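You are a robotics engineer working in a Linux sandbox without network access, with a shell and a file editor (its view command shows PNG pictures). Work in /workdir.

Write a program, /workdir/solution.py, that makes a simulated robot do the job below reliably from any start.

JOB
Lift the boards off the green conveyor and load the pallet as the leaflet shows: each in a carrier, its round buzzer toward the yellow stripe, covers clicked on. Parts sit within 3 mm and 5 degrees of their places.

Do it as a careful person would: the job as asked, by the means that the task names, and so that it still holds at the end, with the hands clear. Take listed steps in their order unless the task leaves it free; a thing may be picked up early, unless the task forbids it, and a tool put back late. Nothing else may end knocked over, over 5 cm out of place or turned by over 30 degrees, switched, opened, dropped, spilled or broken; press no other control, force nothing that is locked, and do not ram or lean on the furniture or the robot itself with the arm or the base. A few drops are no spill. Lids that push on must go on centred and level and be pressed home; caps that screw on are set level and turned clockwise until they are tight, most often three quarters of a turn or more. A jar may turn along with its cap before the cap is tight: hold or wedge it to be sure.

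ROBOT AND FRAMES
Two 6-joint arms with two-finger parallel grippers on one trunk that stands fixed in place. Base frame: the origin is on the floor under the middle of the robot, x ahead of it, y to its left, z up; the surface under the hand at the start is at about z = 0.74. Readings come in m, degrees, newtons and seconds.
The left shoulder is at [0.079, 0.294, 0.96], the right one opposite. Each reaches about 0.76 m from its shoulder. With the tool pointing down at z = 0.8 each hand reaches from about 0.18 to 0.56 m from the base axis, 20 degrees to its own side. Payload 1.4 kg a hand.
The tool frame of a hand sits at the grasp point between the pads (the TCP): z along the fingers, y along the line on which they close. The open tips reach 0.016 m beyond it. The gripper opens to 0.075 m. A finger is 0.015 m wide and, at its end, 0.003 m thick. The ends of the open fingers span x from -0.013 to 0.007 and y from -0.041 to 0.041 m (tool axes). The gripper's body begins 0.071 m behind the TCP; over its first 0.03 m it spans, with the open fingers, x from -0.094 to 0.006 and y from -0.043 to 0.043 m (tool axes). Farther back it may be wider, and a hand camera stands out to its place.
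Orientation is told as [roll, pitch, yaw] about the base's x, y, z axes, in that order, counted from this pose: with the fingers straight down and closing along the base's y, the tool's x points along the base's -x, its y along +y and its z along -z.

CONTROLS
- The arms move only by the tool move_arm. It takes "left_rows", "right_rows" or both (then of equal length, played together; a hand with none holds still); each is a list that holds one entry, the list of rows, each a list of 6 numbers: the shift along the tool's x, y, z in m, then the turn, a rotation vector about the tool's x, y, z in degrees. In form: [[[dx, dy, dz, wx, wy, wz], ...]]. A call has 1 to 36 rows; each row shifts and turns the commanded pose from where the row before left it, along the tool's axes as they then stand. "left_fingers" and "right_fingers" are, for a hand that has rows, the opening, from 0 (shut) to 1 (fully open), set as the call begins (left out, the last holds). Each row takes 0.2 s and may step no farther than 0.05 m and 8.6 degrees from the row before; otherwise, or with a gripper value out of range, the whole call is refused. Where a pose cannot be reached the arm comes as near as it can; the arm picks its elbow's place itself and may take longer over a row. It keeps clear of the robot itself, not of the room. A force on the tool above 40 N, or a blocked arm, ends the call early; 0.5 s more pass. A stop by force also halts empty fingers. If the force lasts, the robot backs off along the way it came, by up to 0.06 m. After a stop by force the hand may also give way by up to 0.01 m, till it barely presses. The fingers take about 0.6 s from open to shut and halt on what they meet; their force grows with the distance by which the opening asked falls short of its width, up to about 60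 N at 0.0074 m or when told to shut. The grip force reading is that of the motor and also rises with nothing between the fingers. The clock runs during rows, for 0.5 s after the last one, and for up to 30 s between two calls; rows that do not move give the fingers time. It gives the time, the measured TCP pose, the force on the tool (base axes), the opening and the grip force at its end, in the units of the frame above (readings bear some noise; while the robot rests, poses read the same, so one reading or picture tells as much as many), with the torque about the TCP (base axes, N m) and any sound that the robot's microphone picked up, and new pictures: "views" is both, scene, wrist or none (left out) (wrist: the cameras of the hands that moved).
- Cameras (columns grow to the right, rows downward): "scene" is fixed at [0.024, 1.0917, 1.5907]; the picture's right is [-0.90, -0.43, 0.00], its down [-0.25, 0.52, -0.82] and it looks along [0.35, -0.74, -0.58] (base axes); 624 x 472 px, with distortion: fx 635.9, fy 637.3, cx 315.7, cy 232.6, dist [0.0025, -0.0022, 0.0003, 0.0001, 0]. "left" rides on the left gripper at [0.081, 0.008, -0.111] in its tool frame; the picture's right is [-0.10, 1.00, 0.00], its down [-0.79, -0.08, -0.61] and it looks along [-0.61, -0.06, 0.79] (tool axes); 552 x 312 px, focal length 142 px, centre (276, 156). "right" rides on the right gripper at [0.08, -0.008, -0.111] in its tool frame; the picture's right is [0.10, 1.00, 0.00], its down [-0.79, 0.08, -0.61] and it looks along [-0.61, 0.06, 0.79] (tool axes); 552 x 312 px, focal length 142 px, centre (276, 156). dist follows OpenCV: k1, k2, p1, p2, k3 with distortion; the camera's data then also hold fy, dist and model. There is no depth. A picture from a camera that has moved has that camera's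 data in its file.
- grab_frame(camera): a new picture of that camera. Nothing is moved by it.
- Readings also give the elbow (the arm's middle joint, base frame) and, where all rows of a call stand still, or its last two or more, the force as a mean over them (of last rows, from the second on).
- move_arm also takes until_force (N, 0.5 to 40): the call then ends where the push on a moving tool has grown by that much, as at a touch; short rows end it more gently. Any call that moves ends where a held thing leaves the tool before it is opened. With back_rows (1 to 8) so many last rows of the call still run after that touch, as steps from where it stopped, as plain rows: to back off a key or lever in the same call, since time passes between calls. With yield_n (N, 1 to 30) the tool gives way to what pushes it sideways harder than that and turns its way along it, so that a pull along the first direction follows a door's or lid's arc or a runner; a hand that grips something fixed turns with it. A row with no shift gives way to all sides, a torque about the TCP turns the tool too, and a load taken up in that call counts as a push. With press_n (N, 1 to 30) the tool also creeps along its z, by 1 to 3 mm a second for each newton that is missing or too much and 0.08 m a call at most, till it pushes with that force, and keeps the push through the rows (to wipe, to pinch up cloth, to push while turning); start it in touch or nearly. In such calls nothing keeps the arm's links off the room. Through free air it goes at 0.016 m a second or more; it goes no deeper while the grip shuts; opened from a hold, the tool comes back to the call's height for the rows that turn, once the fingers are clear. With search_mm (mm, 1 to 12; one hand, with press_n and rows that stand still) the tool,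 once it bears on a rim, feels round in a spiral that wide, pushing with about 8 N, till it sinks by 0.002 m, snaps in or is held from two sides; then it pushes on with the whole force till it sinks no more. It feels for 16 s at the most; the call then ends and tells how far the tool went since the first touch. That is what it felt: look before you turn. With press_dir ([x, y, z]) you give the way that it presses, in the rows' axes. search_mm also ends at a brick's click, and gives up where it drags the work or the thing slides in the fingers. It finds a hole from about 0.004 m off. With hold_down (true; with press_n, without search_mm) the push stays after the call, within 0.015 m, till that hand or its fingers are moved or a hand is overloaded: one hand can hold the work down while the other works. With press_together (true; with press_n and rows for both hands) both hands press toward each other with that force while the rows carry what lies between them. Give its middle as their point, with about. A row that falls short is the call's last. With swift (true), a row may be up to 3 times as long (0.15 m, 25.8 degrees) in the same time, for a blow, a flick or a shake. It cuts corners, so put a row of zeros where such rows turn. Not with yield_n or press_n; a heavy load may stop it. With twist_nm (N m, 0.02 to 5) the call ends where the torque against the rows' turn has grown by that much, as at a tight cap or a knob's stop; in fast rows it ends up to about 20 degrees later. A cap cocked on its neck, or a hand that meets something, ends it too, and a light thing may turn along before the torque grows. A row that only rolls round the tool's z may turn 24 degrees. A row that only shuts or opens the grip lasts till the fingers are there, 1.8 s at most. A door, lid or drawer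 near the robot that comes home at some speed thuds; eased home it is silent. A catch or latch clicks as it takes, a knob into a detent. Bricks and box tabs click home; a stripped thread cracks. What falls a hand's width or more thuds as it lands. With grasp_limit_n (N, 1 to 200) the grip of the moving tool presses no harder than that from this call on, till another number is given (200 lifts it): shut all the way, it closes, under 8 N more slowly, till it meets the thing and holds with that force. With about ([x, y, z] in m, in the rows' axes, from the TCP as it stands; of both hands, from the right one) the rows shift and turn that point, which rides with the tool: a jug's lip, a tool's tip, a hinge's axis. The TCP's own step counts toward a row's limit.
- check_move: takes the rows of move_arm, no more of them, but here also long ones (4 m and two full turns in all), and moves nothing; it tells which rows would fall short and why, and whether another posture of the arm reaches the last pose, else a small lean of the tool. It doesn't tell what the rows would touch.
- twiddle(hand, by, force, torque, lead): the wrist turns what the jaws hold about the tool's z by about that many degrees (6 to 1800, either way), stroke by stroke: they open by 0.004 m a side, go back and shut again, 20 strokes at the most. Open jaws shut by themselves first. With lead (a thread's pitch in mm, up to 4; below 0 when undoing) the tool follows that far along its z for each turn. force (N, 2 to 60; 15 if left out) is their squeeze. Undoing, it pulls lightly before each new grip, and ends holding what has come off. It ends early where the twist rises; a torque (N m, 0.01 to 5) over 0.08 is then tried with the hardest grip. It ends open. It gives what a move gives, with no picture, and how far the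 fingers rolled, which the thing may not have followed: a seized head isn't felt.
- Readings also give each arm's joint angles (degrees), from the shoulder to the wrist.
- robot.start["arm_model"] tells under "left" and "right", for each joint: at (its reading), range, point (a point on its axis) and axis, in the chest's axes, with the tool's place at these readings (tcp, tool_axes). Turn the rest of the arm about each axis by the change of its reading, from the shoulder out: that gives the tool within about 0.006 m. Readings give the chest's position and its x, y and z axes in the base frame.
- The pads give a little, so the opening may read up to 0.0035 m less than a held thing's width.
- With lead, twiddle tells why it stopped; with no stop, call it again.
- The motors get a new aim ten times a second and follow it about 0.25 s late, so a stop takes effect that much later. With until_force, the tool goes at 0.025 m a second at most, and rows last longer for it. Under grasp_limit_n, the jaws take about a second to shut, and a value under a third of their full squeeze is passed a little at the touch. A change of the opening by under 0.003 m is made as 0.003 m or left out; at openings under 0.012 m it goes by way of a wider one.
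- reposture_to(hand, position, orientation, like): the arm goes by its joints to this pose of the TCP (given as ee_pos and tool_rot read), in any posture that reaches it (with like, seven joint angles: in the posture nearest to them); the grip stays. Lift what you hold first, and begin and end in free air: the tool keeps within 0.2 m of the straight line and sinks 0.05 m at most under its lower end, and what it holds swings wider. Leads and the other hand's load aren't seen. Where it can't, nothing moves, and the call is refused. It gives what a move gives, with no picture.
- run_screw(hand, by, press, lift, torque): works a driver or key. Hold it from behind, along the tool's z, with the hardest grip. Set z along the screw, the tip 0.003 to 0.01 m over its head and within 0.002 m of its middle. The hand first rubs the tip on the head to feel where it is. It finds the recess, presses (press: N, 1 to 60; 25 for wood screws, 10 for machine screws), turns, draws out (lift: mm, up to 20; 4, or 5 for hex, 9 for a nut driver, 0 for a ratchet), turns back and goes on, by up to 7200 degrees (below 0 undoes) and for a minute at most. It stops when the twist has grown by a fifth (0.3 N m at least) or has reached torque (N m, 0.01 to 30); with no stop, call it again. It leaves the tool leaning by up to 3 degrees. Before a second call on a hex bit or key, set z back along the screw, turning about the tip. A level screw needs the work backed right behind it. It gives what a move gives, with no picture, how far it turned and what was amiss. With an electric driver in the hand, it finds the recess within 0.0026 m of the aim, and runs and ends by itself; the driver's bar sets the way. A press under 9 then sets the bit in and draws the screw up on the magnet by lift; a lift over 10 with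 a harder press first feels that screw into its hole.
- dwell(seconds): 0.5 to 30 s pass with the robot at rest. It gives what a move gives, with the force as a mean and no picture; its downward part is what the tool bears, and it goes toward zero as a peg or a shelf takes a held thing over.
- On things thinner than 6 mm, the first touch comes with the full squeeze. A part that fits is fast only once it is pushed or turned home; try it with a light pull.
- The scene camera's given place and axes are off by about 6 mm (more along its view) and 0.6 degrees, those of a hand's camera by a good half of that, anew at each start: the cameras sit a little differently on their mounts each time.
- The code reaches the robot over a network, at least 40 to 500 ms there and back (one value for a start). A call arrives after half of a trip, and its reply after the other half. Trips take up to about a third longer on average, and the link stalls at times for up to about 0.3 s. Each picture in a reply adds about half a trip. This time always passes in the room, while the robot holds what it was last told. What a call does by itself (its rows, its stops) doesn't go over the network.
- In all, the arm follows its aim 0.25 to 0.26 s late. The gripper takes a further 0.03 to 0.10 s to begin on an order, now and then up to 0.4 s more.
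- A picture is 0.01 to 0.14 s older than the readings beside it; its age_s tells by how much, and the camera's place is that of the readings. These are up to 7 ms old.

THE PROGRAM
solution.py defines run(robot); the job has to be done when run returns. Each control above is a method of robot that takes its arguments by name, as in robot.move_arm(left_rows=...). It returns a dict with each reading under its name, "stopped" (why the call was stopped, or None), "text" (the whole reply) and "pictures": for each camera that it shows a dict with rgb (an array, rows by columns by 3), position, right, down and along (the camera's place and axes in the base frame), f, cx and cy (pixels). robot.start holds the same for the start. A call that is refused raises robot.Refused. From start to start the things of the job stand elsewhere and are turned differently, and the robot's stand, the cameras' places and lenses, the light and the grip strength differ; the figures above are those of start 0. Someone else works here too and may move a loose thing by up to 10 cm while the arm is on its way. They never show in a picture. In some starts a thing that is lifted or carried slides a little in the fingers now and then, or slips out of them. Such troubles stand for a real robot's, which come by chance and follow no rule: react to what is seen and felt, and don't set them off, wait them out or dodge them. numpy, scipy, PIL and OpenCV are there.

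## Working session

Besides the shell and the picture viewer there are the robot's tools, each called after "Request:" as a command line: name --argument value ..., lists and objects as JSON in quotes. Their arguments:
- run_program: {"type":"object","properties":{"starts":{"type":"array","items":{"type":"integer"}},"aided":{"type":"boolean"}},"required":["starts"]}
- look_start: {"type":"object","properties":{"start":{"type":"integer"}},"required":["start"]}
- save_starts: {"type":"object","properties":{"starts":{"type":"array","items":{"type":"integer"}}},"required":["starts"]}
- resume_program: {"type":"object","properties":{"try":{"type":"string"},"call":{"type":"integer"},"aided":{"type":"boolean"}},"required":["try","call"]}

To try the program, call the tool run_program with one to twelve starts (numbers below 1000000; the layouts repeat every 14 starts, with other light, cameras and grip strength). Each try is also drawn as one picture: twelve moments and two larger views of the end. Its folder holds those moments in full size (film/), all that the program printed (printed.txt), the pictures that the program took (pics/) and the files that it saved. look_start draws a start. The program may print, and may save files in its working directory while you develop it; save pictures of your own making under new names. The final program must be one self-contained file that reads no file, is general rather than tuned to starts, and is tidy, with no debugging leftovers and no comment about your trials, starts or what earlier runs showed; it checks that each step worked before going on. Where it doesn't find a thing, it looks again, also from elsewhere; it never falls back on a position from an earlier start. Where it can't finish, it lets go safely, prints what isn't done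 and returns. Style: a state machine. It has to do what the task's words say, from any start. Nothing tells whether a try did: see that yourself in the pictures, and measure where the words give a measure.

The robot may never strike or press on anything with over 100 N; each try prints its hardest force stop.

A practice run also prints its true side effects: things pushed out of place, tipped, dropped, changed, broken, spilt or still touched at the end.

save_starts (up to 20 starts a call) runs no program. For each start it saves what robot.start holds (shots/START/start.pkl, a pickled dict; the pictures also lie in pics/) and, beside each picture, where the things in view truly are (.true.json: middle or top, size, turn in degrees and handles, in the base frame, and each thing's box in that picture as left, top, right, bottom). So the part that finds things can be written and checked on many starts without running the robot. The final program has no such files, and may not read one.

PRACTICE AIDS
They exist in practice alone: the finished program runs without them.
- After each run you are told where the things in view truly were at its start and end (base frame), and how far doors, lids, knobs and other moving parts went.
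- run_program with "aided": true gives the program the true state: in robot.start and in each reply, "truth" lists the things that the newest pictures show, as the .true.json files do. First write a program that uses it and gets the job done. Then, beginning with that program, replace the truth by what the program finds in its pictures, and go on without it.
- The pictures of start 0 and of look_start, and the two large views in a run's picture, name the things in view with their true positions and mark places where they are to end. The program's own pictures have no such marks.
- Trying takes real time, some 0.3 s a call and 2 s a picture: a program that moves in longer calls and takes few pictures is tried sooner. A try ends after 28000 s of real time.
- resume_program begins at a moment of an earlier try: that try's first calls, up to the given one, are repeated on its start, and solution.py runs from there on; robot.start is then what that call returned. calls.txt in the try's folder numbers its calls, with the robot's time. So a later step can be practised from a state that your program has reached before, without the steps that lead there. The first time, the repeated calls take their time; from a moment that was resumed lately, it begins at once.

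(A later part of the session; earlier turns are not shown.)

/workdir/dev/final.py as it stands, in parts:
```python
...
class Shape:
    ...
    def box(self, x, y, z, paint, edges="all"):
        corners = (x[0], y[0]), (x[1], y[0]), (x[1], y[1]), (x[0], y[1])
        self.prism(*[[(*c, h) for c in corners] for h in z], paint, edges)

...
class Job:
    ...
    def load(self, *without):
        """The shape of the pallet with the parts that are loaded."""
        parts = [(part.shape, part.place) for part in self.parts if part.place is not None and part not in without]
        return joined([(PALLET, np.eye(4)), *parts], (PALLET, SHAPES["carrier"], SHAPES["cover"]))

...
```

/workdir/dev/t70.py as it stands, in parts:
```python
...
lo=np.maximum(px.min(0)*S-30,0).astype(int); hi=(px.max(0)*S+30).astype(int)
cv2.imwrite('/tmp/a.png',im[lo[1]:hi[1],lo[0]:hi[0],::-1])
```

Request:
run_program --starts '[101,102,103,104,105,106,107,108,109,110,111,112]'

```text
start 101: the program ran to its end; ended at 449 s after 261 calls; force stops 0; side effects: none; picture: runs/032_start101/film.png
truly, at the start (base frame, m): board pallet middle [0.408, 0.0, 0.751], turned -85.0 degrees; aluminium board carrier middle [0.461, -0.255, 0.753], turned -88.0 degrees; aluminium board carrier middle [0.529, -0.347, 0.753], turned -82.0 degrees; aluminium board carrier middle [0.387, -0.392, 0.753], turned -57.0 degrees; green controller board middle [0.523, 0.368, 0.805], turned -85.0 degrees; blue controller board middle [0.522, 0.512, 0.805], turned -97.0 degrees; green controller board middle [0.534, 0.274, 0.805], turned -93.0 degrees; transit cover middle [0.596, 0.157, 0.758], turned -96.0 degrees; transit cover middle [0.612, 0.016, 0.758], turned -66.0 degrees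; transit cover middle [0.584, -0.118, 0.758], turned -105.0 degrees
truly, at the end (base frame, m): board pallet middle [0.408, 0.0, 0.751], turned -85.0 degrees; aluminium board carrier middle [0.413, 0.001, 0.766], turned -85.0 degrees; aluminium board carrier middle [0.421, -0.102, 0.766], turned -85.0 degrees; aluminium board carrier middle [0.403, 0.105, 0.766], turned -85.0 degrees; green controller board middle [0.422, -0.103, 0.781], turned -85.0 degrees; blue controller board middle [0.414, 0.0, 0.781], turned -85.0 degrees; green controller board middle [0.404, 0.104, 0.781], turned -85.0 degrees; transit cover middle [0.403, 0.105, 0.79], turned -86.0 degrees; transit cover middle [0.413, 0.001, 0.79], turned -85.0 degrees; transit cover middle [0.421, -0.102, 0.79], turned -85.0 degrees
The blue board for the middle slot doesn't sit right; taking it again.

start 102: the program ran to its end; ended at 434 s after 259 calls; force stops 0; side effects: none; picture: runs/032_start102/film.png
truly, at the start (base frame, m): board pallet middle [0.413, -0.017, 0.751], turned -93.0 degrees; aluminium board carrier middle [0.535, -0.24, 0.753], turned -94.0 degrees; aluminium board carrier middle [0.541, -0.344, 0.753], turned -91.0 degrees; aluminium board carrier middle [0.433, -0.464, 0.753], turned -94.0 degrees; green controller board middle [0.521, 0.369, 0.805], turned -80.0 degrees; blue controller board middle [0.517, 0.493, 0.805], turned -105.0 degrees; green controller board middle [0.511, 0.28, 0.805], turned -91.0 degrees; transit cover middle [0.59, 0.092, 0.758], turned -80.0 degrees; transit cover middle [0.6, -0.013, 0.758], turned -92.0 degrees; transit cover middle [0.568, -0.113, 0.758], turned -83.0 degrees
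truly, at the end (base frame, m): board pallet middle [0.413, -0.017, 0.751], turned -93.0 degrees; aluminium board carrier middle [0.418, -0.017, 0.766], turned -93.0 degrees; aluminium board carrier middle [0.423, 0.087, 0.766], turned -93.0 degrees; aluminium board carrier middle [0.41, -0.121, 0.766], turned -93.0 degrees; green controller board middle [0.409, -0.122, 0.781], turned -93.0 degrees; blue controller board middle [0.418, -0.017, 0.781], turned -93.0 degrees; green controller board middle [0.423, 0.086, 0.781], turned -93.0 degrees; transit cover middle [0.423, 0.087, 0.79], turned -93.0 degrees; transit cover middle [0.418, -0.017, 0.79], turned -93.0 degrees; transit cover middle [0.41, -0.121, 0.79], turned -93.0 degrees

start 103: the program ran to its end; ended at 522 s after 302 calls; force stops 0; side effects: none; picture: runs/032_start103/film.png
truly, at the start (base frame, m): board pallet middle [0.461, -0.018, 0.751], turned -89.0 degrees; aluminium board carrier middle [0.459, -0.244, 0.753], turned -102.0 degrees; aluminium board carrier middle [0.532, -0.345, 0.753], turned -92.0 degrees; aluminium board carrier middle [0.46, -0.465, 0.753], turned -104.0 degrees; green controller board middle [0.521, 0.364, 0.805], turned -84.0 degrees; blue controller board middle [0.516, 0.486, 0.805], turned -99.0 degrees; green controller board middle [0.512, 0.26, 0.805], turned -90.0 degrees; transit cover middle [0.61, 0.121, 0.758], turned -98.0 degrees; transit cover middle [0.61, 0.012, 0.758], turned -105.0 degrees; transit cover middle [0.609, -0.146, 0.758], turned -95.0 degrees
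truly, at the end (base frame, m): board pallet middle [0.461, -0.018, 0.751], turned -89.0 degrees; aluminium board carrier middle [0.466, -0.018, 0.766], turned -89.0 degrees; aluminium board carrier middle [0.463, 0.087, 0.766], turned -90.0 degrees; aluminium board carrier middle [0.466, -0.122, 0.766], turned -89.0 degrees; green controller board middle [0.465, -0.121, 0.781], turned -89.0 degrees; blue controller board middle [0.467, -0.019, 0.781], turned -90.0 degrees; green controller board middle [0.463, 0.086, 0.781], turned -89.0 degrees; transit cover middle [0.463, 0.087, 0.79], turned -90.0 degrees; transit cover middle [0.466, -0.018, 0.79], turned -89.0 degrees; transit cover middle [0.466, -0.122, 0.79], turned -89.0 degrees
The carrier for the left slot has slipped.
Looking for the carrier for the left slot.
The green board for the right slot doesn't sit right; taking it again.
The green board for the left slot doesn't sit right; taking it again.

start 104: the program ran to its end; ended at 476 s after 299 calls; force stops 0; side effects: none; picture: runs/032_start104/film.png
truly, at the start (base frame, m): board pallet middle [0.434, 0.032, 0.751], turned -100.0 degrees; aluminium board carrier middle [0.591, -0.227, 0.753], turned -60.0 degrees; aluminium board carrier middle [0.429, -0.233, 0.753], turned -89.0 degrees; aluminium board carrier middle [0.428, -0.343, 0.753], turned -126.0 degrees; green controller board middle [0.51, 0.369, 0.805], turned -81.0 degrees; blue controller board middle [0.512, 0.489, 0.805], turned -96.0 degrees; green controller board middle [0.522, 0.284, 0.805], turned -91.0 degrees; transit cover middle [0.601, 0.092, 0.758], turned -81.0 degrees; transit cover middle [0.608, -0.006, 0.758], turned -89.0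 degrees; transit cover middle [0.611, -0.106, 0.758], turned -89.0 degrees
truly, at the end (base frame, m): board pallet middle [0.434, 0.032, 0.751], turned -100.0 degrees; aluminium board carrier middle [0.419, -0.072, 0.766], turned -100.0 degrees; aluminium board carrier middle [0.455, 0.134, 0.766], turned -100.0 degrees; aluminium board carrier middle [0.437, 0.03, 0.766], turned -100.0 degrees; green controller board middle [0.418, -0.072, 0.781], turned -100.0 degrees; blue controller board middle [0.438, 0.029, 0.781], turned -100.0 degrees; green controller board middle [0.454, 0.133, 0.781], turned -99.0 degrees; transit cover middle [0.455, 0.134, 0.79], turned -100.0 degrees; transit cover middle [0.437, 0.03, 0.79], turned -99.0 degrees; transit cover middle [0.419, -0.072, 0.79], turned -99.0 degrees
The green board for the right slot doesn't sit right; taking it again.

start 105: the program ran to its end; ended at 523 s after 280 calls; force stops 0; side effects: none; picture: runs/032_start105/film.png
truly, at the start (base frame, m): board pallet middle [0.423, 0.015, 0.751], turned -103.0 degrees; aluminium board carrier middle [0.421, -0.238, 0.753], turned -75.0 degrees; aluminium board carrier middle [0.567, -0.356, 0.753], turned -97.0 degrees; aluminium board carrier middle [0.411, -0.457, 0.753], turned -105.0 degrees; green controller board middle [0.52, 0.37, 0.805], turned -84.0 degrees; blue controller board middle [0.516, 0.473, 0.805], turned -102.0 degrees; green controller board middle [0.529, 0.277, 0.805], turned -93.0 degrees; transit cover middle [0.619, 0.103, 0.758], turned -66.0 degrees; transit cover middle [0.613, -0.006, 0.758], turned -92.0 degrees; transit cover middle [0.61, -0.159, 0.758], turned -57.0 degrees
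truly, at the end (base frame, m): board pallet middle [0.423, 0.015, 0.751], turned -103.0 degrees; aluminium board carrier middle [0.45, 0.116, 0.766], turned -103.0 degrees; aluminium board carrier middle [0.404, -0.087, 0.766], turned -103.0 degrees; aluminium board carrier middle [0.427, 0.014, 0.766], turned -103.0 degrees; green controller board middle [0.403, -0.088, 0.781], turned -103.0 degrees; blue controller board middle [0.427, 0.013, 0.781], turned -103.0 degrees; green controller board middle [0.45, 0.117, 0.781], turned -103.0 degrees; transit cover middle [0.45, 0.116, 0.79], turned -103.0 degrees; transit cover middle [0.427, 0.014, 0.79], turned -103.0 degrees; transit cover middle [0.404, -0.087, 0.79], turned -103.0 degrees

start 106: the program ran to its end; ended at 476 s after 289 calls; force stops 0; side effects: none; picture: runs/032_start106/film.png
truly, at the start (base frame, m): board pallet middle [0.43, 0.021, 0.751], turned -105.0 degrees; aluminium board carrier middle [0.485, -0.241, 0.753], turned -90.0 degrees; aluminium board carrier middle [0.52, -0.344, 0.753], turned -104.0 degrees; aluminium board carrier middle [0.482, -0.489, 0.753], turned -119.0 degrees; green controller board middle [0.521, 0.366, 0.805], turned -80.0 degrees; blue controller board middle [0.514, 0.476, 0.805], turned -89.0 degrees; green controller board middle [0.52, 0.275, 0.805], turned -93.0 degrees; transit cover middle [0.61, 0.095, 0.758], turned -90.0 degrees; transit cover middle [0.61, -0.007, 0.758], turned -89.0 degrees; transit cover middle [0.608, -0.114, 0.758], turned -87.0 degrees
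truly, at the end (base frame, m): board pallet middle [0.43, 0.021, 0.751], turned -105.0 degrees; aluminium board carrier middle [0.461, 0.12, 0.766], turned -105.0 degrees; aluminium board carrier middle [0.434, 0.02, 0.766], turned -105.0 degrees; aluminium board carrier middle [0.406, -0.08, 0.766], turned -105.0 degrees; green controller board middle [0.407, -0.081, 0.781], turned -105.0 degrees; blue controller board middle [0.435, 0.02, 0.781], turned -105.0 degrees; green controller board middle [0.461, 0.119, 0.781], turned -105.0 degrees; transit cover middle [0.461, 0.12, 0.79], turned -105.0 degrees; transit cover middle [0.434, 0.02, 0.79], turned -105.0 degrees; transit cover middle [0.406, -0.08, 0.79], turned -105.0 degrees
The green board for the left slot doesn't sit right; taking it again.

start 107: the program ran to its end; ended at 427 s after 255 calls; force stops 0; side effects: none; picture: runs/032_start107/film.png
truly, at the start (base frame, m): board pallet middle [0.429, 0.019, 0.751], turned -78.0 degrees; aluminium board carrier middle [0.591, -0.249, 0.753], turned -94.0 degrees; aluminium board carrier middle [0.457, -0.223, 0.753], turned -100.0 degrees; aluminium board carrier middle [0.408, -0.391, 0.753], turned -64.0 degrees; green controller board middle [0.528, 0.363, 0.805], turned -86.0 degrees; blue controller board middle [0.515, 0.449, 0.805], turned -88.0 degrees; green controller board middle [0.508, 0.277, 0.805], turned -95.0 degrees; transit cover middle [0.61, 0.142, 0.758], turned -108.0 degrees; transit cover middle [0.638, -0.005, 0.758], turned -96.0 degrees; transit cover middle [0.6, -0.1, 0.758], turned -89.0 degrees
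truly, at the end (base frame, m): board pallet middle [0.429, 0.019, 0.751], turned -78.0 degrees; aluminium board carrier middle [0.454, -0.082, 0.766], turned -78.0 degrees; aluminium board carrier middle [0.433, 0.02, 0.766], turned -78.0 degrees; aluminium board carrier middle [0.411, 0.121, 0.766], turned -79.0 degrees; green controller board middle [0.455, -0.083, 0.781], turned -79.0 degrees; blue controller board middle [0.432, 0.02, 0.781], turned -79.0 degrees; green controller board middle [0.41, 0.121, 0.781], turned -78.0 degrees; transit cover middle [0.411, 0.121, 0.79], turned -79.0 degrees; transit cover middle [0.433, 0.02, 0.79], turned -79.0 degrees; transit cover middle [0.454, -0.082, 0.79], turned -78.0 degrees

start 108: the program ran to its end; ended at 2017 s after 1393 calls; force stops 0; side effects: none; picture: runs/032_start108/film.png
truly, at the start (base frame, m): board pallet middle [0.422, 0.036, 0.751], turned -80.0 degrees; aluminium board carrier middle [0.524, -0.238, 0.753], turned -122.0 degrees; aluminium board carrier middle [0.381, -0.244, 0.753], turned -72.0 degrees; aluminium board carrier middle [0.525, -0.352, 0.753], turned -78.0 degrees; green controller board middle [0.52, 0.37, 0.805], turned -84.0 degrees; blue controller board middle [0.525, 0.484, 0.805], turned -93.0 degrees; green controller board middle [0.52, 0.275, 0.805], turned -93.0 degrees; transit cover middle [0.589, 0.097, 0.758], turned -96.0 degrees; transit cover middle [0.608, -0.006, 0.758], turned -89.0 degrees; transit cover middle [0.609, -0.1, 0.758], turned -95.0 degrees
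truly, at the end (base frame, m): board pallet middle [0.417, 0.036, 0.751], turned -78.0 degrees; aluminium board carrier middle [0.401, 0.14, 0.766], turned -78.0 degrees; aluminium board carrier middle [0.421, 0.037, 0.766], turned -77.0 degrees; aluminium board carrier middle [0.443, -0.064, 0.766], turned -78.0 degrees; green controller board middle [0.443, -0.064, 0.781], turned -78.0 degrees; blue controller board middle [0.42, 0.036, 0.781], turned -77.0 degrees; green controller board middle [0.394, 0.139, 0.774], turned -78.0 degrees; transit cover middle [0.607, 0.076, 0.758], turned -95.0 degrees; transit cover middle [0.421, 0.037, 0.79], turned -77.0 degrees; transit cover middle [0.443, -0.064, 0.79], turned -78.0 degrees
The carrier for the middle slot has slipped.
Looking for the carrier for the middle slot.
The green board for the right slot doesn't sit right; taking it again.
Setting the cover for the left slot down, to take it anew.
Setting the cover for the left slot down, to take it anew.
Setting the cover for the left slot down, to take it anew.
Setting the cover for the left slot down, to take it anew.
Setting the cover for the left slot down, to take it anew.
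Setting the cover for the left slot down, to take it anew.
Looking for the cover for the left slot.
Setting the cover for the left slot down, to take it anew.
Setting the cover for the left slot down, to take it anew.
Setting the cover for the left slot down, to take it anew.
Setting the cover for the left slot down, to take it anew.
Setting the cover for the left slot down, to take it anew.
Setting the cover for the left slot down, to take it anew.
Setting the cover for the left slot down, to take it anew.
The cover for the right slot doesn't sit right; taking it again.
The cover for the right slot doesn't sit right; taking it again.
Setting the cover for the right slot down, to take it anew.
Not done: the cover for the left slot.

start 109: the program ran to its end; ended at 476 s after 288 calls; force stops 0; side effects: none; picture: runs/032_start109/film.png
truly, at the start (base frame, m): board pallet middle [0.429, 0.033, 0.751], turned -95.0 degrees; aluminium board carrier middle [0.408, -0.236, 0.753], turned -126.0 degrees; aluminium board carrier middle [0.581, -0.288, 0.753], turned -59.0 degrees; aluminium board carrier middle [0.426, -0.491, 0.753], turned -77.0 degrees; green controller board middle [0.529, 0.367, 0.805], turned -89.0 degrees; blue controller board middle [0.52, 0.496, 0.805], turned -103.0 degrees; green controller board middle [0.52, 0.275, 0.805], turned -93.0 degrees; transit cover middle [0.604, 0.131, 0.758], turned -90.0 degrees; transit cover middle [0.613, -0.018, 0.758], turned -84.0 degrees; transit cover middle [0.591, -0.119, 0.758], turned -96.0 degrees
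truly, at the end (base frame, m): board pallet middle [0.429, 0.033, 0.751], turned -95.0 degrees; aluminium board carrier middle [0.443, 0.137, 0.766], turned -95.0 degrees; aluminium board carrier middle [0.433, 0.033, 0.766], turned -95.0 degrees; aluminium board carrier middle [0.424, -0.07, 0.766], turned -95.0 degrees; green controller board middle [0.425, -0.07, 0.781], turned -94.0 degrees; blue controller board middle [0.434, 0.033, 0.781], turned -95.0 degrees; green controller board middle [0.443, 0.136, 0.781], turned -95.0 degrees; transit cover middle [0.443, 0.137, 0.79], turned -95.0 degrees; transit cover middle [0.433, 0.033, 0.79], turned -95.0 degrees; transit cover middle [0.424, -0.07, 0.79], turned -95.0 degrees

start 110: the program ran to its end; ended at 514 s after 284 calls; force stops 0; side effects: none; picture: runs/032_start110/film.png
truly, at the start (base frame, m): board pallet middle [0.431, -0.02, 0.751], turned -99.0 degrees; aluminium board carrier middle [0.603, -0.227, 0.753], turned -89.0 degrees; aluminium board carrier middle [0.421, -0.3, 0.753], turned -69.0 degrees; aluminium board carrier middle [0.593, -0.372, 0.753], turned -100.0 degrees; green controller board middle [0.53, 0.369, 0.805], turned -82.0 degrees; blue controller board middle [0.52, 0.465, 0.805], turned -97.0 degrees; green controller board middle [0.508, 0.28, 0.805], turned -91.0 degrees; transit cover middle [0.598, 0.113, 0.758], turned -96.0 degrees; transit cover middle [0.61, -0.017, 0.758], turned -89.0 degrees; transit cover middle [0.597, -0.12, 0.758], turned -89.0 degrees
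truly, at the end (base frame, m): board pallet middle [0.431, -0.02, 0.751], turned -99.0 degrees; aluminium board carrier middle [0.452, 0.083, 0.766], turned -99.0 degrees; aluminium board carrier middle [0.435, -0.021, 0.766], turned -99.0 degrees; aluminium board carrier middle [0.418, -0.123, 0.766], turned -99.0 degrees; green controller board middle [0.418, -0.122, 0.781], turned -98.0 degrees; blue controller board middle [0.434, -0.022, 0.781], turned -99.0 degrees; green controller board middle [0.453, 0.082, 0.781], turned -99.0 degrees; transit cover middle [0.452, 0.083, 0.79], turned -99.0 degrees; transit cover middle [0.435, -0.021, 0.79], turned -99.0 degrees; transit cover middle [0.418, -0.123, 0.79], turned -99.0 degrees
The blue board for the middle slot doesn't sit right; taking it again.
The green board for the left slot doesn't sit right; taking it again.

start 111: the program ran to its end; ended at 531 s after 302 calls; force stops 0; side effects: none; picture: runs/032_start111/film.png
truly, at the start (base frame, m): board pallet middle [0.411, 0.021, 0.751], turned -106.0 degrees; aluminium board carrier middle [0.58, -0.237, 0.753], turned -109.0 degrees; aluminium board carrier middle [0.4, -0.284, 0.753], turned -122.0 degrees; aluminium board carrier middle [0.467, -0.445, 0.753], turned -55.0 degrees; green controller board middle [0.512, 0.369, 0.805], turned -81.0 degrees; blue controller board middle [0.529, 0.496, 0.805], turned -97.0 degrees; green controller board middle [0.52, 0.275, 0.805], turned -93.0 degrees; transit cover middle [0.608, 0.154, 0.758], turned -93.0 degrees; transit cover middle [0.595, 0.038, 0.758], turned -83.0 degrees; transit cover middle [0.603, -0.076, 0.758], turned -97.0 degrees
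truly, at the end (base frame, m): board pallet middle [0.411, 0.021, 0.751], turned -106.0 degrees; aluminium board carrier middle [0.415, 0.02, 0.766], turned -106.0 degrees; aluminium board carrier middle [0.442, 0.12, 0.766], turned -106.0 degrees; aluminium board carrier middle [0.386, -0.079, 0.766], turned -106.0 degrees; green controller board middle [0.387, -0.079, 0.781], turned -105.0 degrees; blue controller board middle [0.416, 0.021, 0.781], turned -106.0 degrees; green controller board middle [0.442, 0.119, 0.781], turned -106.0 degrees; transit cover middle [0.442, 0.12, 0.79], turned -106.0 degrees; transit cover middle [0.415, 0.02, 0.79], turned -106.0 degrees; transit cover middle [0.386, -0.079, 0.79], turned -106.0 degrees
The carrier for the right slot has slipped.
Looking for the carrier for the right slot.
The green board for the left slot doesn't sit right; taking it again.

start 112: the program ran to its end; ended at 628 s after 343 calls; force stops 0; side effects: none; picture: runs/032_start112/film.png
truly, at the start (base frame, m): board pallet middle [0.449, -0.02, 0.751], turned -91.0 degrees; aluminium board carrier middle [0.562, -0.252, 0.753], turned -84.0 degrees; aluminium board carrier middle [0.431, -0.288, 0.753], turned -82.0 degrees; aluminium board carrier middle [0.392, -0.46, 0.753], turned -100.0 degrees; green controller board middle [0.512, 0.374, 0.805], turned -87.0 degrees; blue controller board middle [0.519, 0.475, 0.805], turned -100.0 degrees; green controller board middle [0.513, 0.293, 0.805], turned -88.0 degrees; transit cover middle [0.594, 0.119, 0.758], turned -98.0 degrees; transit cover middle [0.599, 0.001, 0.758], turned -98.0 degrees; transit cover middle [0.595, -0.144, 0.758], turned -90.0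 degrees
truly, at the end (base frame, m): board pallet middle [0.449, -0.02, 0.751], turned -91.0 degrees; aluminium board carrier middle [0.455, 0.084, 0.766], turned -91.0 degrees; aluminium board carrier middle [0.452, -0.021, 0.766], turned -91.0 degrees; aluminium board carrier middle [0.449, -0.125, 0.766], turned -91.0 degrees; green controller board middle [0.449, -0.126, 0.781], turned -92.0 degrees; blue controller board middle [0.453, -0.02, 0.781], turned -91.0 degrees; green controller board middle [0.455, 0.084, 0.781], turned -91.0 degrees; transit cover middle [0.455, 0.084, 0.79], turned -92.0 degrees; transit cover middle [0.452, -0.021, 0.79], turned -91.0 degrees; transit cover middle [0.449, -0.125, 0.79], turned -92.0 degrees
The carrier for the right slot has slipped.
Looking for the carrier for the right slot.
The carrier for the right slot has slipped.
Setting the carrier for the right slot down, to take it anew.
Looking for the carrier for the right slot.
The green board for the right slot doesn't sit right; taking it again.
The blue board for the middle slot doesn't sit right; taking it again.
The blue board for the middle slot doesn't sit right; taking it again.
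```

View /workdir/runs/032_start108/film.png

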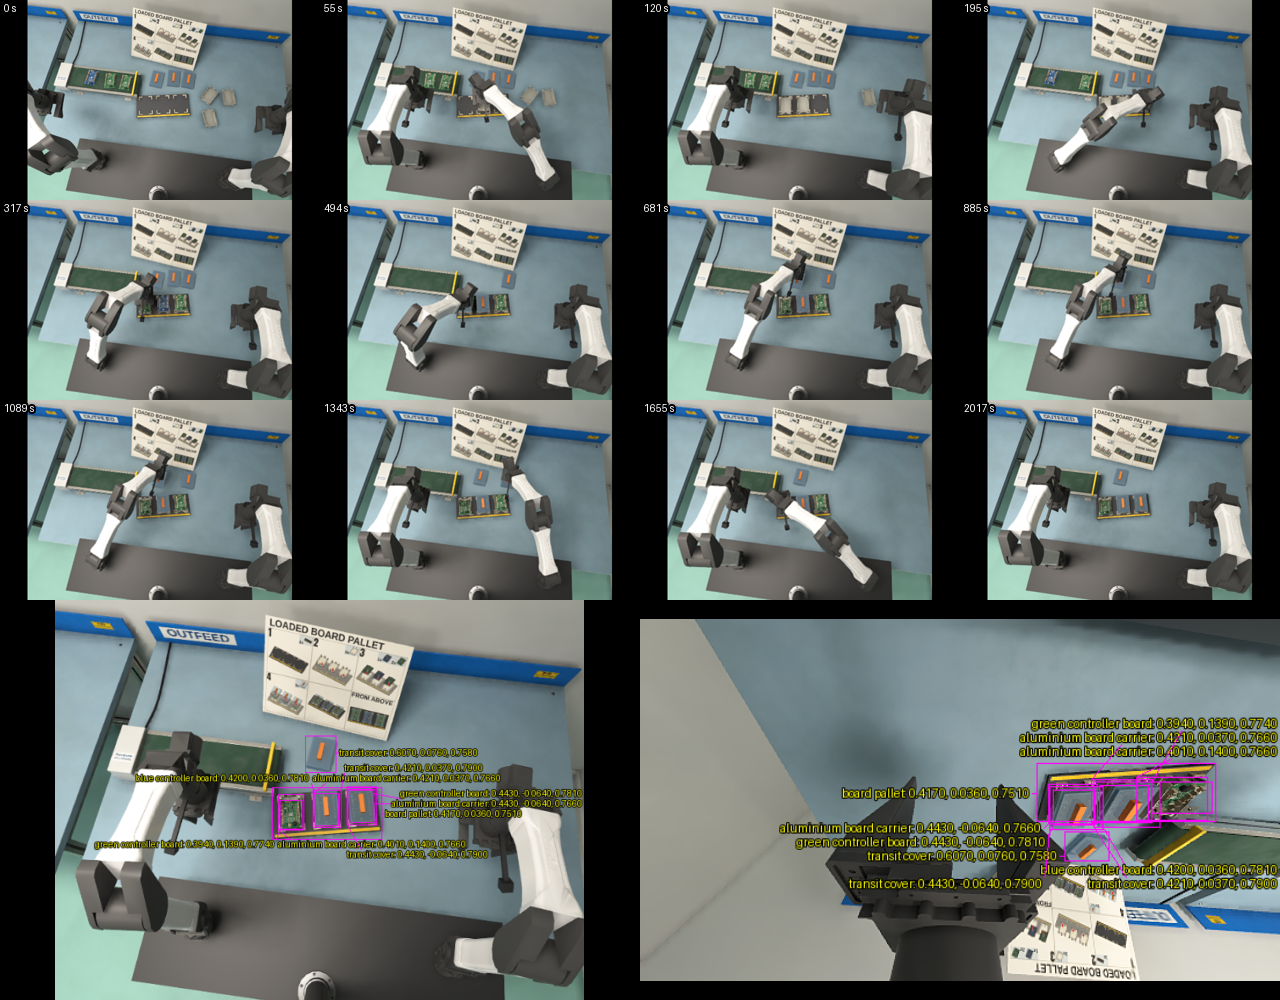

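```bash
cd /workdir/runs/032_start108; ls; ls pics | wc -l; sed -n 1,6p calls.txt | cut -c1-300; cat pics/$(ls pics | sed -n 41p)| head -c 600; ls film
```

```text
calls.txt
film
film.png
pics
printed.txt
solution.py
1180
1 2.2 s move_arm
2 4.8 s move_arm
3 7.1 s move_arm
4 7.2 s grab_frame
5 10.9 s move_arm
6 11.1 s grab_frame
{"position": [0.2663, 0.1047, 0.8835], "right": [-0.246, 0.9686, -0.0369], "down": [0.4001, 0.136, 0.9063], "along": [0.8829, 0.2081, -0.4209], "f": 142.3, "cx": 276.0, "cy": 156.0, "age_s": 0.039}00_0s.png
01_55s.png
02_120s.png
03_195s.png
04_317s.png
05_494s.png
06_681s.png
07_885s.png
08_1089s.png
09_1343s.png
10_1655s.png
11_2017s.png
```

```bash
cd /workdir/runs/032_start108; python3 - <<'EOF'
import glob,json,cv2,numpy as np,os
fs=sorted(glob.glob('pics/*.png'),key=lambda f:int(os.path.basename(f).split('_')[0]))
calls=[l.split() for l in open('calls.txt')]
g=[c for c in calls if c[3]=='grab_frame']
fs=[f for f in fs if not os.path.basename(f).startswith('000')]
print(len(fs),len(g))
for f,c in list(zip(fs,g))[70:135]:
    j=json.load(open(f[:-4]+'.json')); print(os.path.basename(f)[:-4],c[0],c[1],np.round(j['position'],3).tolist(),end=' | ')
EOF
```

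```text
587 587
217_right 184 339.8 [0.473, -0.015, 0.841] | 222_right 189 349.7 [0.285, 0.005, 0.9] | 225_right 192 354.6 [0.3, 0.009, 0.907] | 228_right 194 357.4 [0.294, 0.003, 0.87] | 230_right 196 359.9 [0.298, 0.008, 0.867] | 232_right 198 363.7 [0.296, 0.006, 0.864] | 234_right 200 365.9 [0.298, 0.006, 0.865] | 236_right 202 368.2 [0.301, 0.006, 0.864] | 238_right 204 370.4 [0.3, 0.007, 0.864] | 240_right 206 372.5 [0.299, 0.008, 0.864] | 242_right 208 374.9 [0.297, 0.007, 0.859] | 245_right 210 377.5 [0.3, 0.006, 0.861] | 247_right 212 380.5 [0.301, 0.005, 0.872] | 249_right 214 382.6 [0.3, 0.006, 0.868] | 251_right 216 386.5 [0.299, 0.007, 0.862] | 253_right 218 388.9 [0.3, 0.008, 0.863] | 255_right 220 392.6 [0.298, 0.007, 0.863] | 257_right 222 394.8 [0.301, 0.008, 0.868] | 259_right 224 397.2 [0.3, 0.006, 0.864] | 262_right 226 399.6 [0.302, 0.008, 0.863] | 264_right 228 403.5 [0.302, 0.008, 0.863] | 266_right 230 407.7 [0.299, 0.005, 0.871] | 268_right 232 409.9 [0.3, 0.005, 0.868] | 270_right 234 413.7 [0.3, 0.006, 0.865] | 272_right 236 415.9 [0.299, 0.006, 0.864] | 274_right 238 418.1 [0.298, 0.006, 0.864] | 277_right 240 422.0 [0.299, 0.008, 0.862] | 279_right 242 425.7 [0.299, 0.008, 0.866] | 281_right 244 428.1 [0.298, 0.008, 0.863] | 283_right 246 430.5 [0.3, 0.007, 0.861] | 285_right 248 433.1 [0.299, 0.007, 0.861] | 291_right 253 444.4 [0.298, 0.005, 0.913] | 294_left 256 452.7 [0.393, 0.026, 1.003] | 296_left 258 456.4 [0.467, 0.119, 0.892] | 298_left 260 458.9 [0.47, 0.116, 0.863] | 300_left 262 460.9 [0.469, 0.114, 0.856] | 302_left 264 462.3 [0.468, 0.112, 0.856] | 310_left 271 474.1 [0.344, 0.113, 0.932] | 313_left 274 479.3 [0.289, 0.133, 0.915] | 315_left 276 483.3 [0.28, 0.127, 0.888] | 317_left 278 485.9 [0.283, 0.126, 0.883] | 319_left 280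 487.5 [0.283, 0.127, 0.885] | 321_left 282 490.1 [0.283, 0.127, 0.883] | 323_left 284 491.7 [0.281, 0.129, 0.887] | 326_left 286 494.3 [0.284, 0.126, 0.877] | 328_left 288 496.4 [0.285, 0.128, 0.877] | 330_left 290 498.6 [0.284, 0.126, 0.878] | 332_left 292 501.1 [0.284, 0.126, 0.878] | 334_left 294 503.3 [0.284, 0.126, 0.878] | 336_left 296 505.5 [0.283, 0.126, 0.878] | 338_left 298 508.0 [0.284, 0.125, 0.877] | 340_left 300 510.4 [0.284, 0.126, 0.876] | 342_left 302 512.8 [0.285, 0.126, 0.876] | 344_left 304 515.2 [0.285, 0.126, 0.876] | 346_left 306 517.6 [0.285, 0.126, 0.876] | 348_left 308 520.0 [0.285, 0.127, 0.877] | 351_left 310 522.5 [0.285, 0.127, 0.876] | 353_left 312 524.9 [0.284, 0.126, 0.876] | 355_left 314 527.0 [0.284, 0.126, 0.878] | 357_left 316 529.5 [0.284, 0.125, 0.876] | 359_left 318 531.8 [0.283, 0.124, 0.877] | 361_left 320 534.0 [0.283, 0.124, 0.877] | 363_left 322 536.4 [0.284, 0.126, 0.876] | 365_left 324 538.6 [0.284, 0.126, 0.876] | 367_left 326 541.1 [0.283, 0.127, 0.876] | 
```

```bash
cd /workdir; cat > dev/pics.py <<'EOF'
# pics.py run box scale cols call... : montage of a try's pictures by call number
import glob,json,cv2,numpy as np,os,sys
d='/workdir/runs/'+sys.argv[1]; box=list(map(int,sys.argv[2].split(','))); S=float(sys.argv[3]); cols=int(sys.argv[4])
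fs=sorted([f for f in glob.glob(d+'/pics/*.png') if not os.path.basename(f).startswith('000')],key=lambda f:int(os.path.basename(f).split('_')[0]))
g=[int(l.split()[0]) for l in open(d+'/calls.txt') if 'grab_frame' in l]; by=dict(zip(g,fs))
want=[]
for a in sys.argv[5:]:
    if '-' in a: lo,hi=map(int,a.split('-')); want+=[c for c in g if lo<=c<=hi]
    else: want.append(min(g,key=lambda c:abs(c-int(a))))
ims=[]
for c in want:
    im=cv2.imread(by[c])[box[1]:box[3],box[0]:box[2]]; im=(255*(im/255.)**.8).astype(np.uint8); im=cv2.resize(im,None,fx=S,fy=S,interpolation=cv2.INTER_CUBIC)
    cv2.putText(im,f'{c} {by[c].split("_")[-1][0]}',(4,16),0,.55,(0,255,255),2); ims.append(im)
H,W=ims[0].shape[:2]; M=np.zeros((H*((len(ims)+cols-1)//cols),W*cols,3),np.uint8)
for k,i in enumerate(ims): M[k//cols*H:k//cols*H+H,k%cols*W:k%cols*W+W]=i
cv2.imwrite('/tmp/a.png',M)
EOF
python3 dev/pics.py 032_start108 170,30,400,200 1.7 4 160-178 189 253 274 276 286 296
```

```text
(no output)
```

View /tmp/a.png

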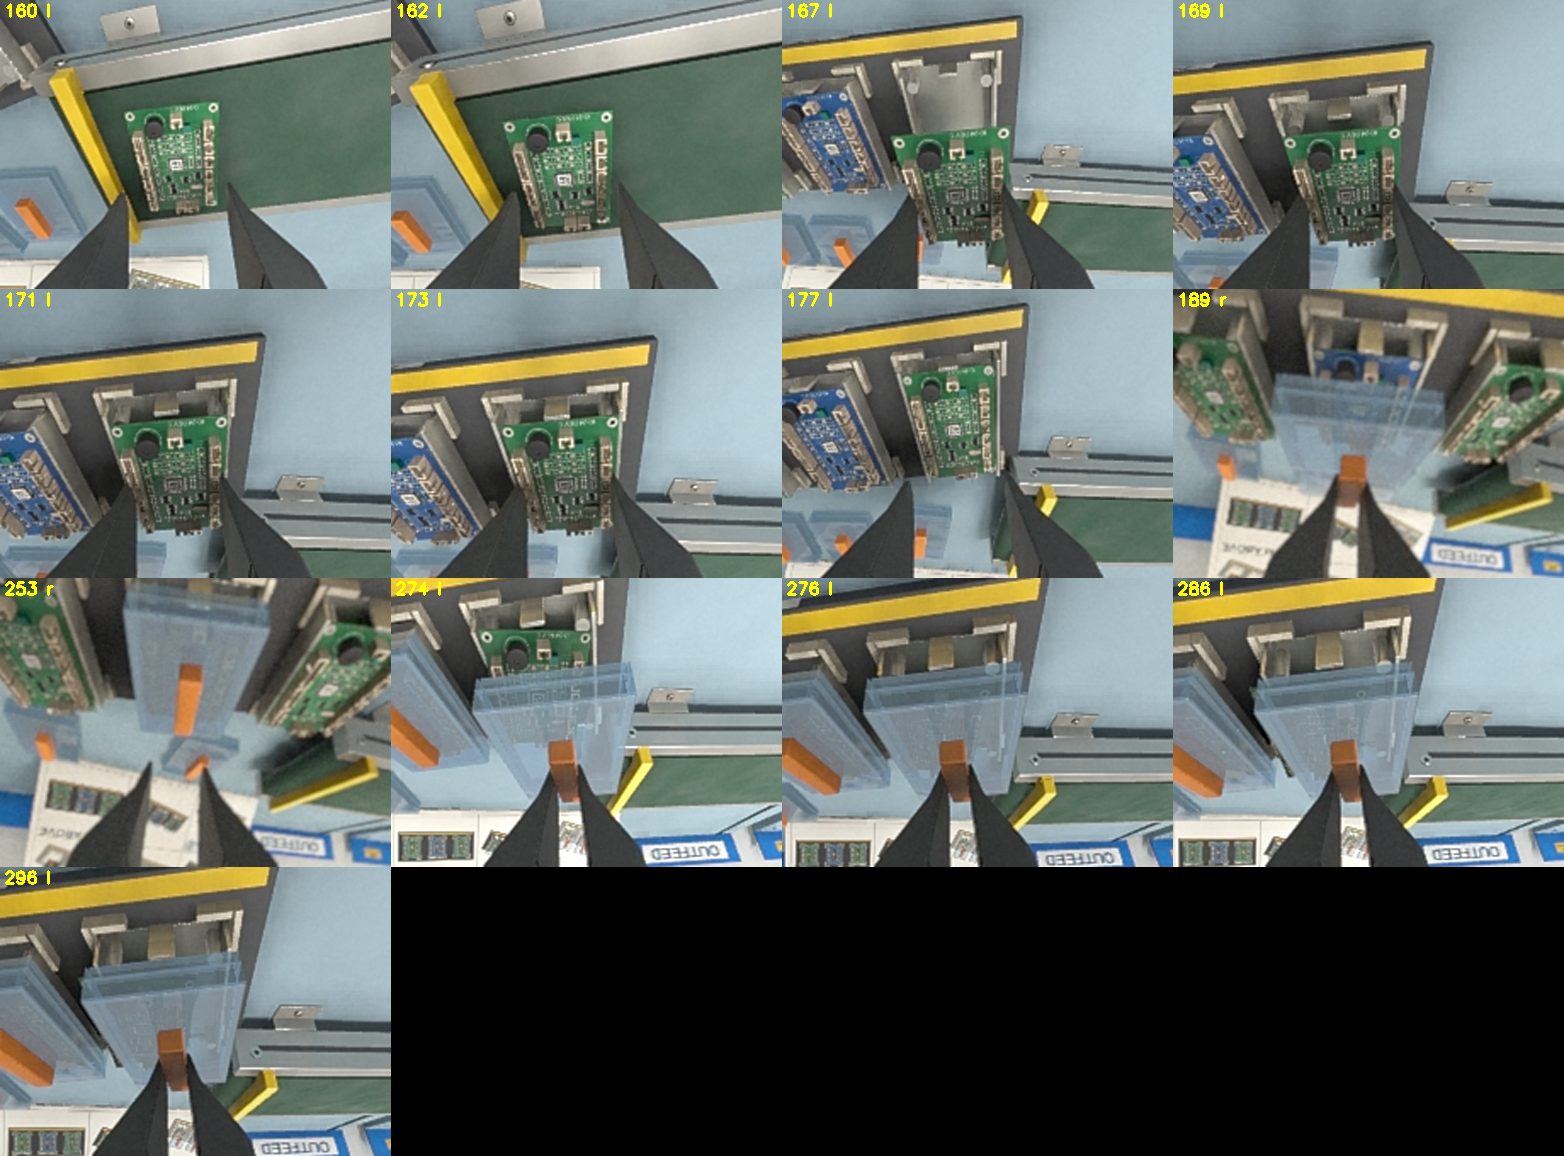

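```bash
cd /workdir; python3 dev/pics.py 032_start108 200,20,460,180 1.5 4 189 192 194 196 198 208 212 216 222 230 240 244 246 248 253 256
```

```text
(no output)
```

View /tmp/a.png

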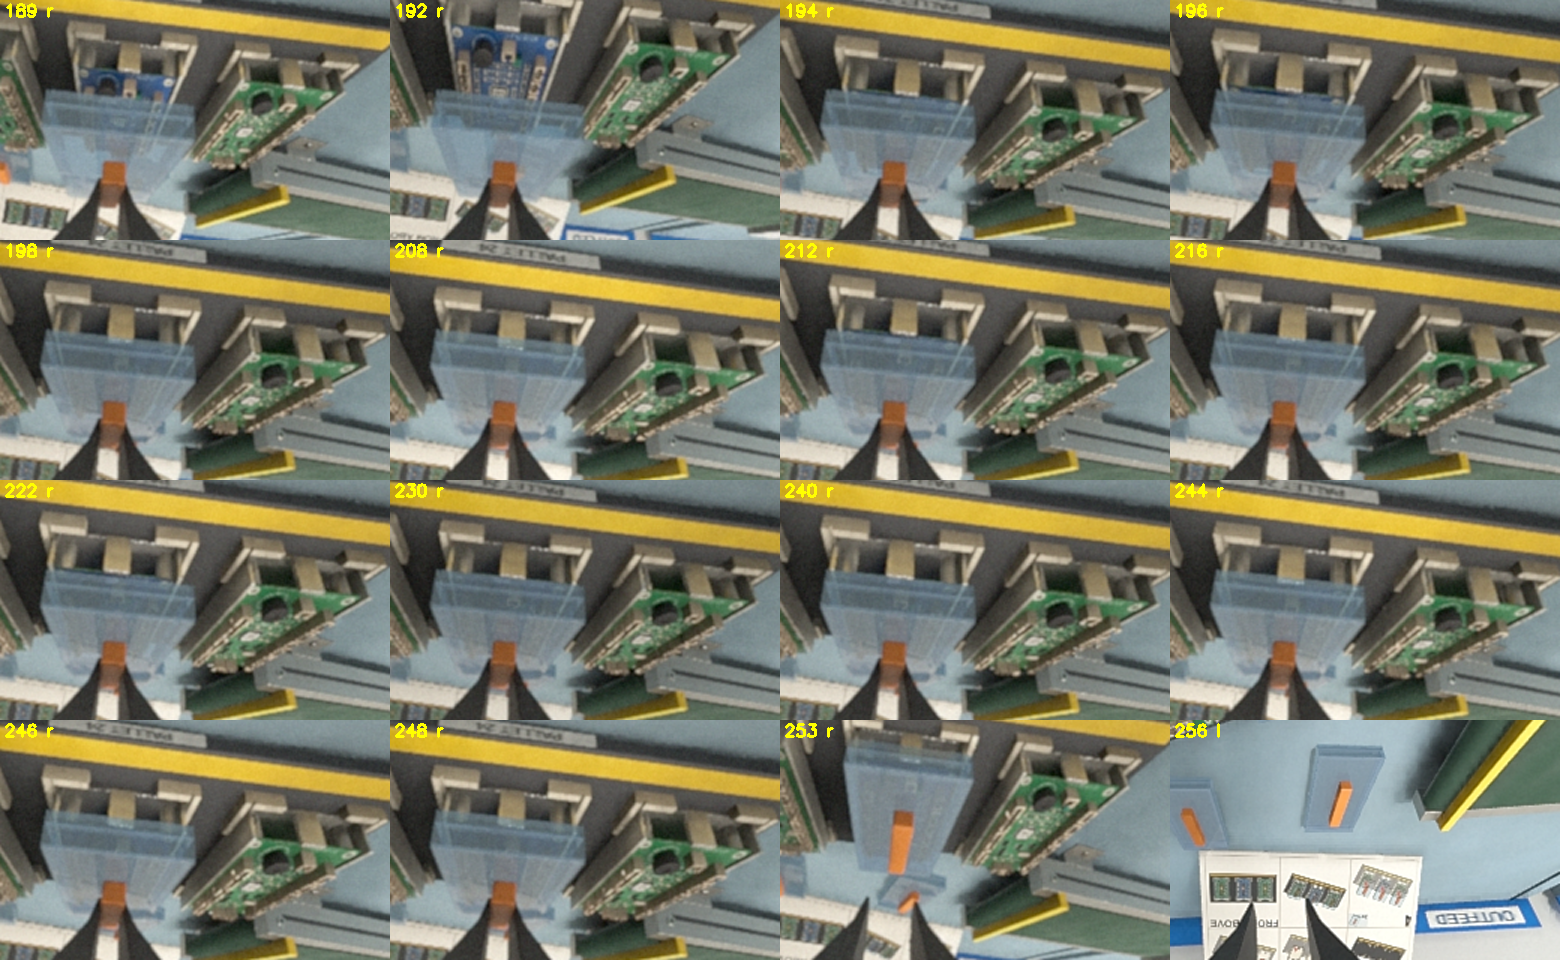

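```bash
cd /workdir; python3 dev/pics.py 032_start108 60,0,500,260 1.2 3 256-278; sed -n 253,276p runs/032_start108/calls.txt | tr '\n' ';'
```

```text
253 444.4 s grab_frame;254 448.9 s move_arm;255 452.6 s move_arm;256 452.7 s grab_frame;257 456.2 s move_arm;258 456.4 s grab_frame;259 458.7 s move_arm;260 458.9 s grab_frame;261 460.7 s move_arm;262 460.9 s grab_frame;263 462.1 s move_arm;264 462.3 s grab_frame;265 464.6 s move_arm;266 465.6 s move_arm;267 466.7 s move_arm;268 468.9 s move_arm;269 471.3 s move_arm;270 473.9 s move_arm;271 474.1 s grab_frame;272 477.3 s move_arm;273 479.2 s move_arm;274 479.3 s grab_frame;275 483.2 s move_arm;276 483.3 s grab_frame;
```

View /tmp/a.png

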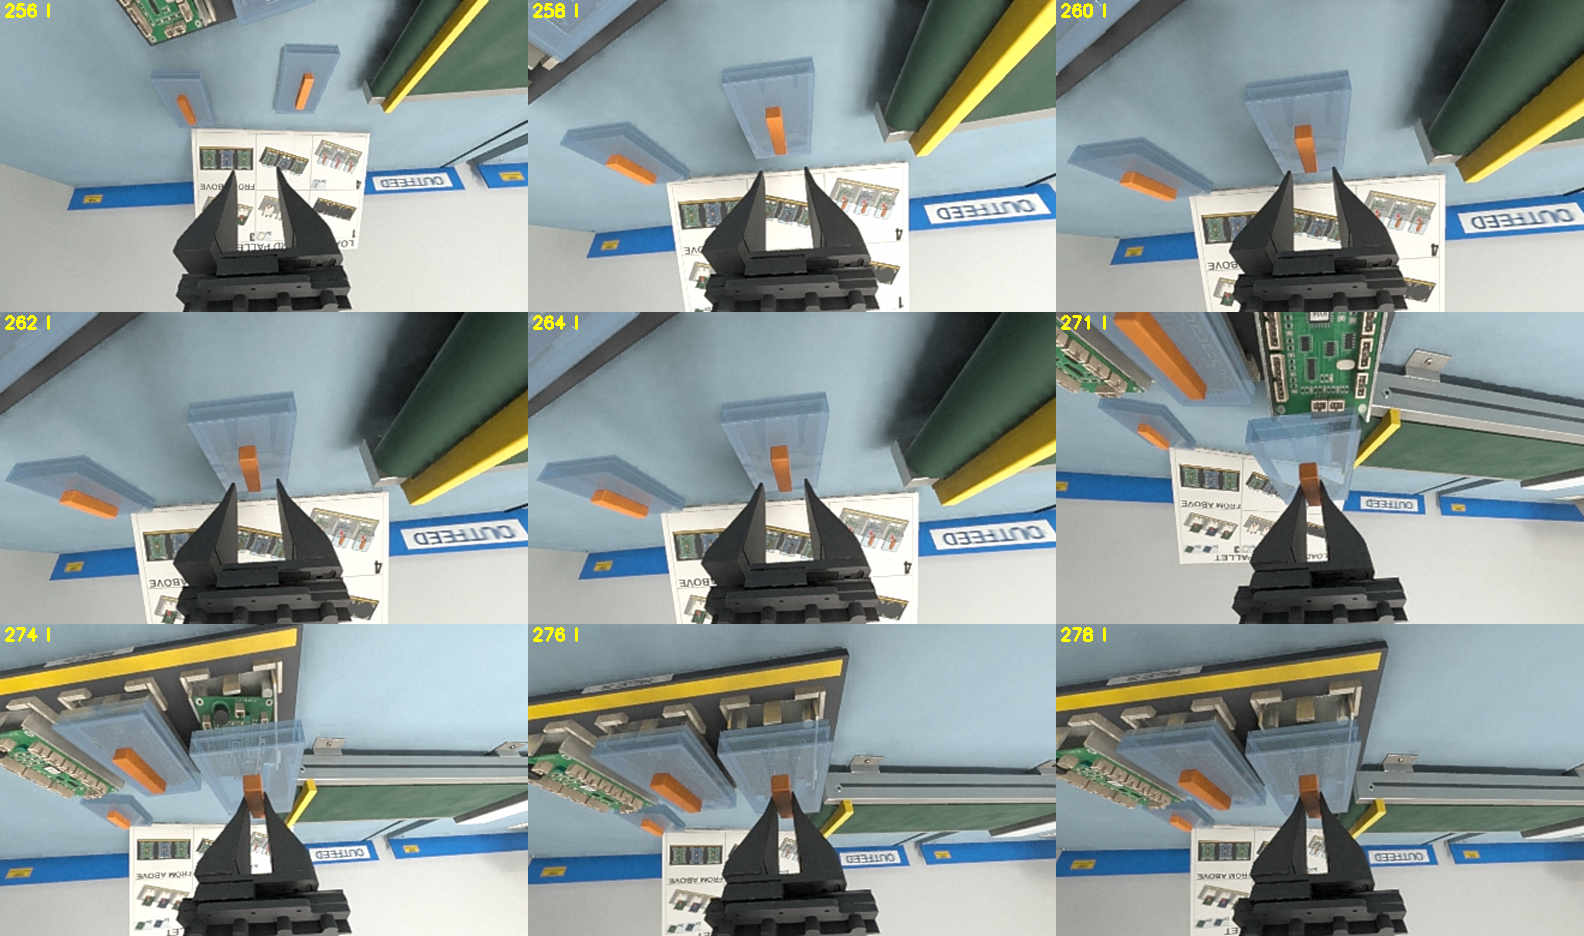

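```bash
cd /workdir; cat > dev/probe.py <<'EOF'
def run(robot):
    for cam in ("left","scene"):
        r=robot.grab_frame(camera=cam); th=r.get('truth') or []; th=th['things'] if isinstance(th,dict) else th
        for t in th:
            if t['centre'][1]>0.07 and 'leaflet' not in t['name']: print(cam,t['name'],t['centre'],t['yaw']+90,t['tilt'],t['foot_top_z'])
    s=robot.start; print({k:s[k] for k in s if k.startswith('left_') and 'joint' not in k}, s.get('stopped'))
EOF
cp dev/probe.py solution.py
```

```text
(no output)
```

Request:
resume_program --try "032_start108" --call 269 --aided true

```text
start 108: the program ran to its end; ended at 472 s after 2 calls; force stops 0; side effects: wj cover0 is still touched; picture: runs/033_start108/film.png
truly, at the start (base frame, m): board pallet middle [0.422, 0.036, 0.751], turned -80.0 degrees; aluminium board carrier middle [0.524, -0.238, 0.753], turned -122.0 degrees; aluminium board carrier middle [0.381, -0.244, 0.753], turned -72.0 degrees; aluminium board carrier middle [0.525, -0.352, 0.753], turned -78.0 degrees; green controller board middle [0.52, 0.37, 0.805], turned -84.0 degrees; blue controller board middle [0.525, 0.484, 0.805], turned -93.0 degrees; green controller board middle [0.52, 0.275, 0.805], turned -93.0 degrees; transit cover middle [0.589, 0.097, 0.758], turned -96.0 degrees; transit cover middle [0.608, -0.006, 0.758], turned -89.0 degrees; transit cover middle [0.609, -0.1, 0.758], turned -95.0 degrees
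truly, at the end (base frame, m): board pallet middle [0.422, 0.036, 0.751], turned -80.0 degrees; aluminium board carrier middle [0.407, 0.138, 0.766], turned -80.0 degrees; aluminium board carrier middle [0.427, 0.038, 0.766], turned -80.0 degrees; aluminium board carrier middle [0.445, -0.066, 0.766], turned -80.0 degrees; green controller board middle [0.447, -0.067, 0.783], turned -80.0 degrees; blue controller board middle [0.428, 0.037, 0.781], turned -80.0 degrees; green controller board middle [0.406, 0.137, 0.781], turned -80.0 degrees; transit cover middle [0.581, 0.099, 0.818], turned -96.0 degrees; transit cover middle [0.427, 0.038, 0.79], turned -80.0 degrees; transit cover middle [0.609, -0.1, 0.758], turned -95.0 degrees; leaflet middle [0.805, 0.068, 0.873], turned -98.0 degrees
left aluminium board carrier [0.407, 0.138, 0.766] 10.0 0 [0.753, 0.779]
left green controller board [0.406, 0.137, 0.781] 10.0 0 [0.775, 0.788]
left transit cover [0.581, 0.099, 0.818] -6.0 2 [0.798, 0.838]
scene aluminium board carrier [0.407, 0.138, 0.766] 10.0 0 [0.753, 0.779]
scene green controller board [0.406, 0.137, 0.781] 10.0 0 [0.775, 0.788]
scene transit cover [0.581, 0.099, 0.818] -6.0 2 [0.798, 0.838]
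{'left_ee_pos': [0.5855, 0.0987, 0.838], 'left_tool_rot': [5.3, -22.8, -7.5], 'left_force': [4.7, -1.6, -1.1], 'left_moment': [-0.03, -0.03, 0.01], 'left_gripper_width': 0.0129, 'left_grasp_force': 59.0, 'left_elbow': [0.3051, 0.196, 1.056]} None
```

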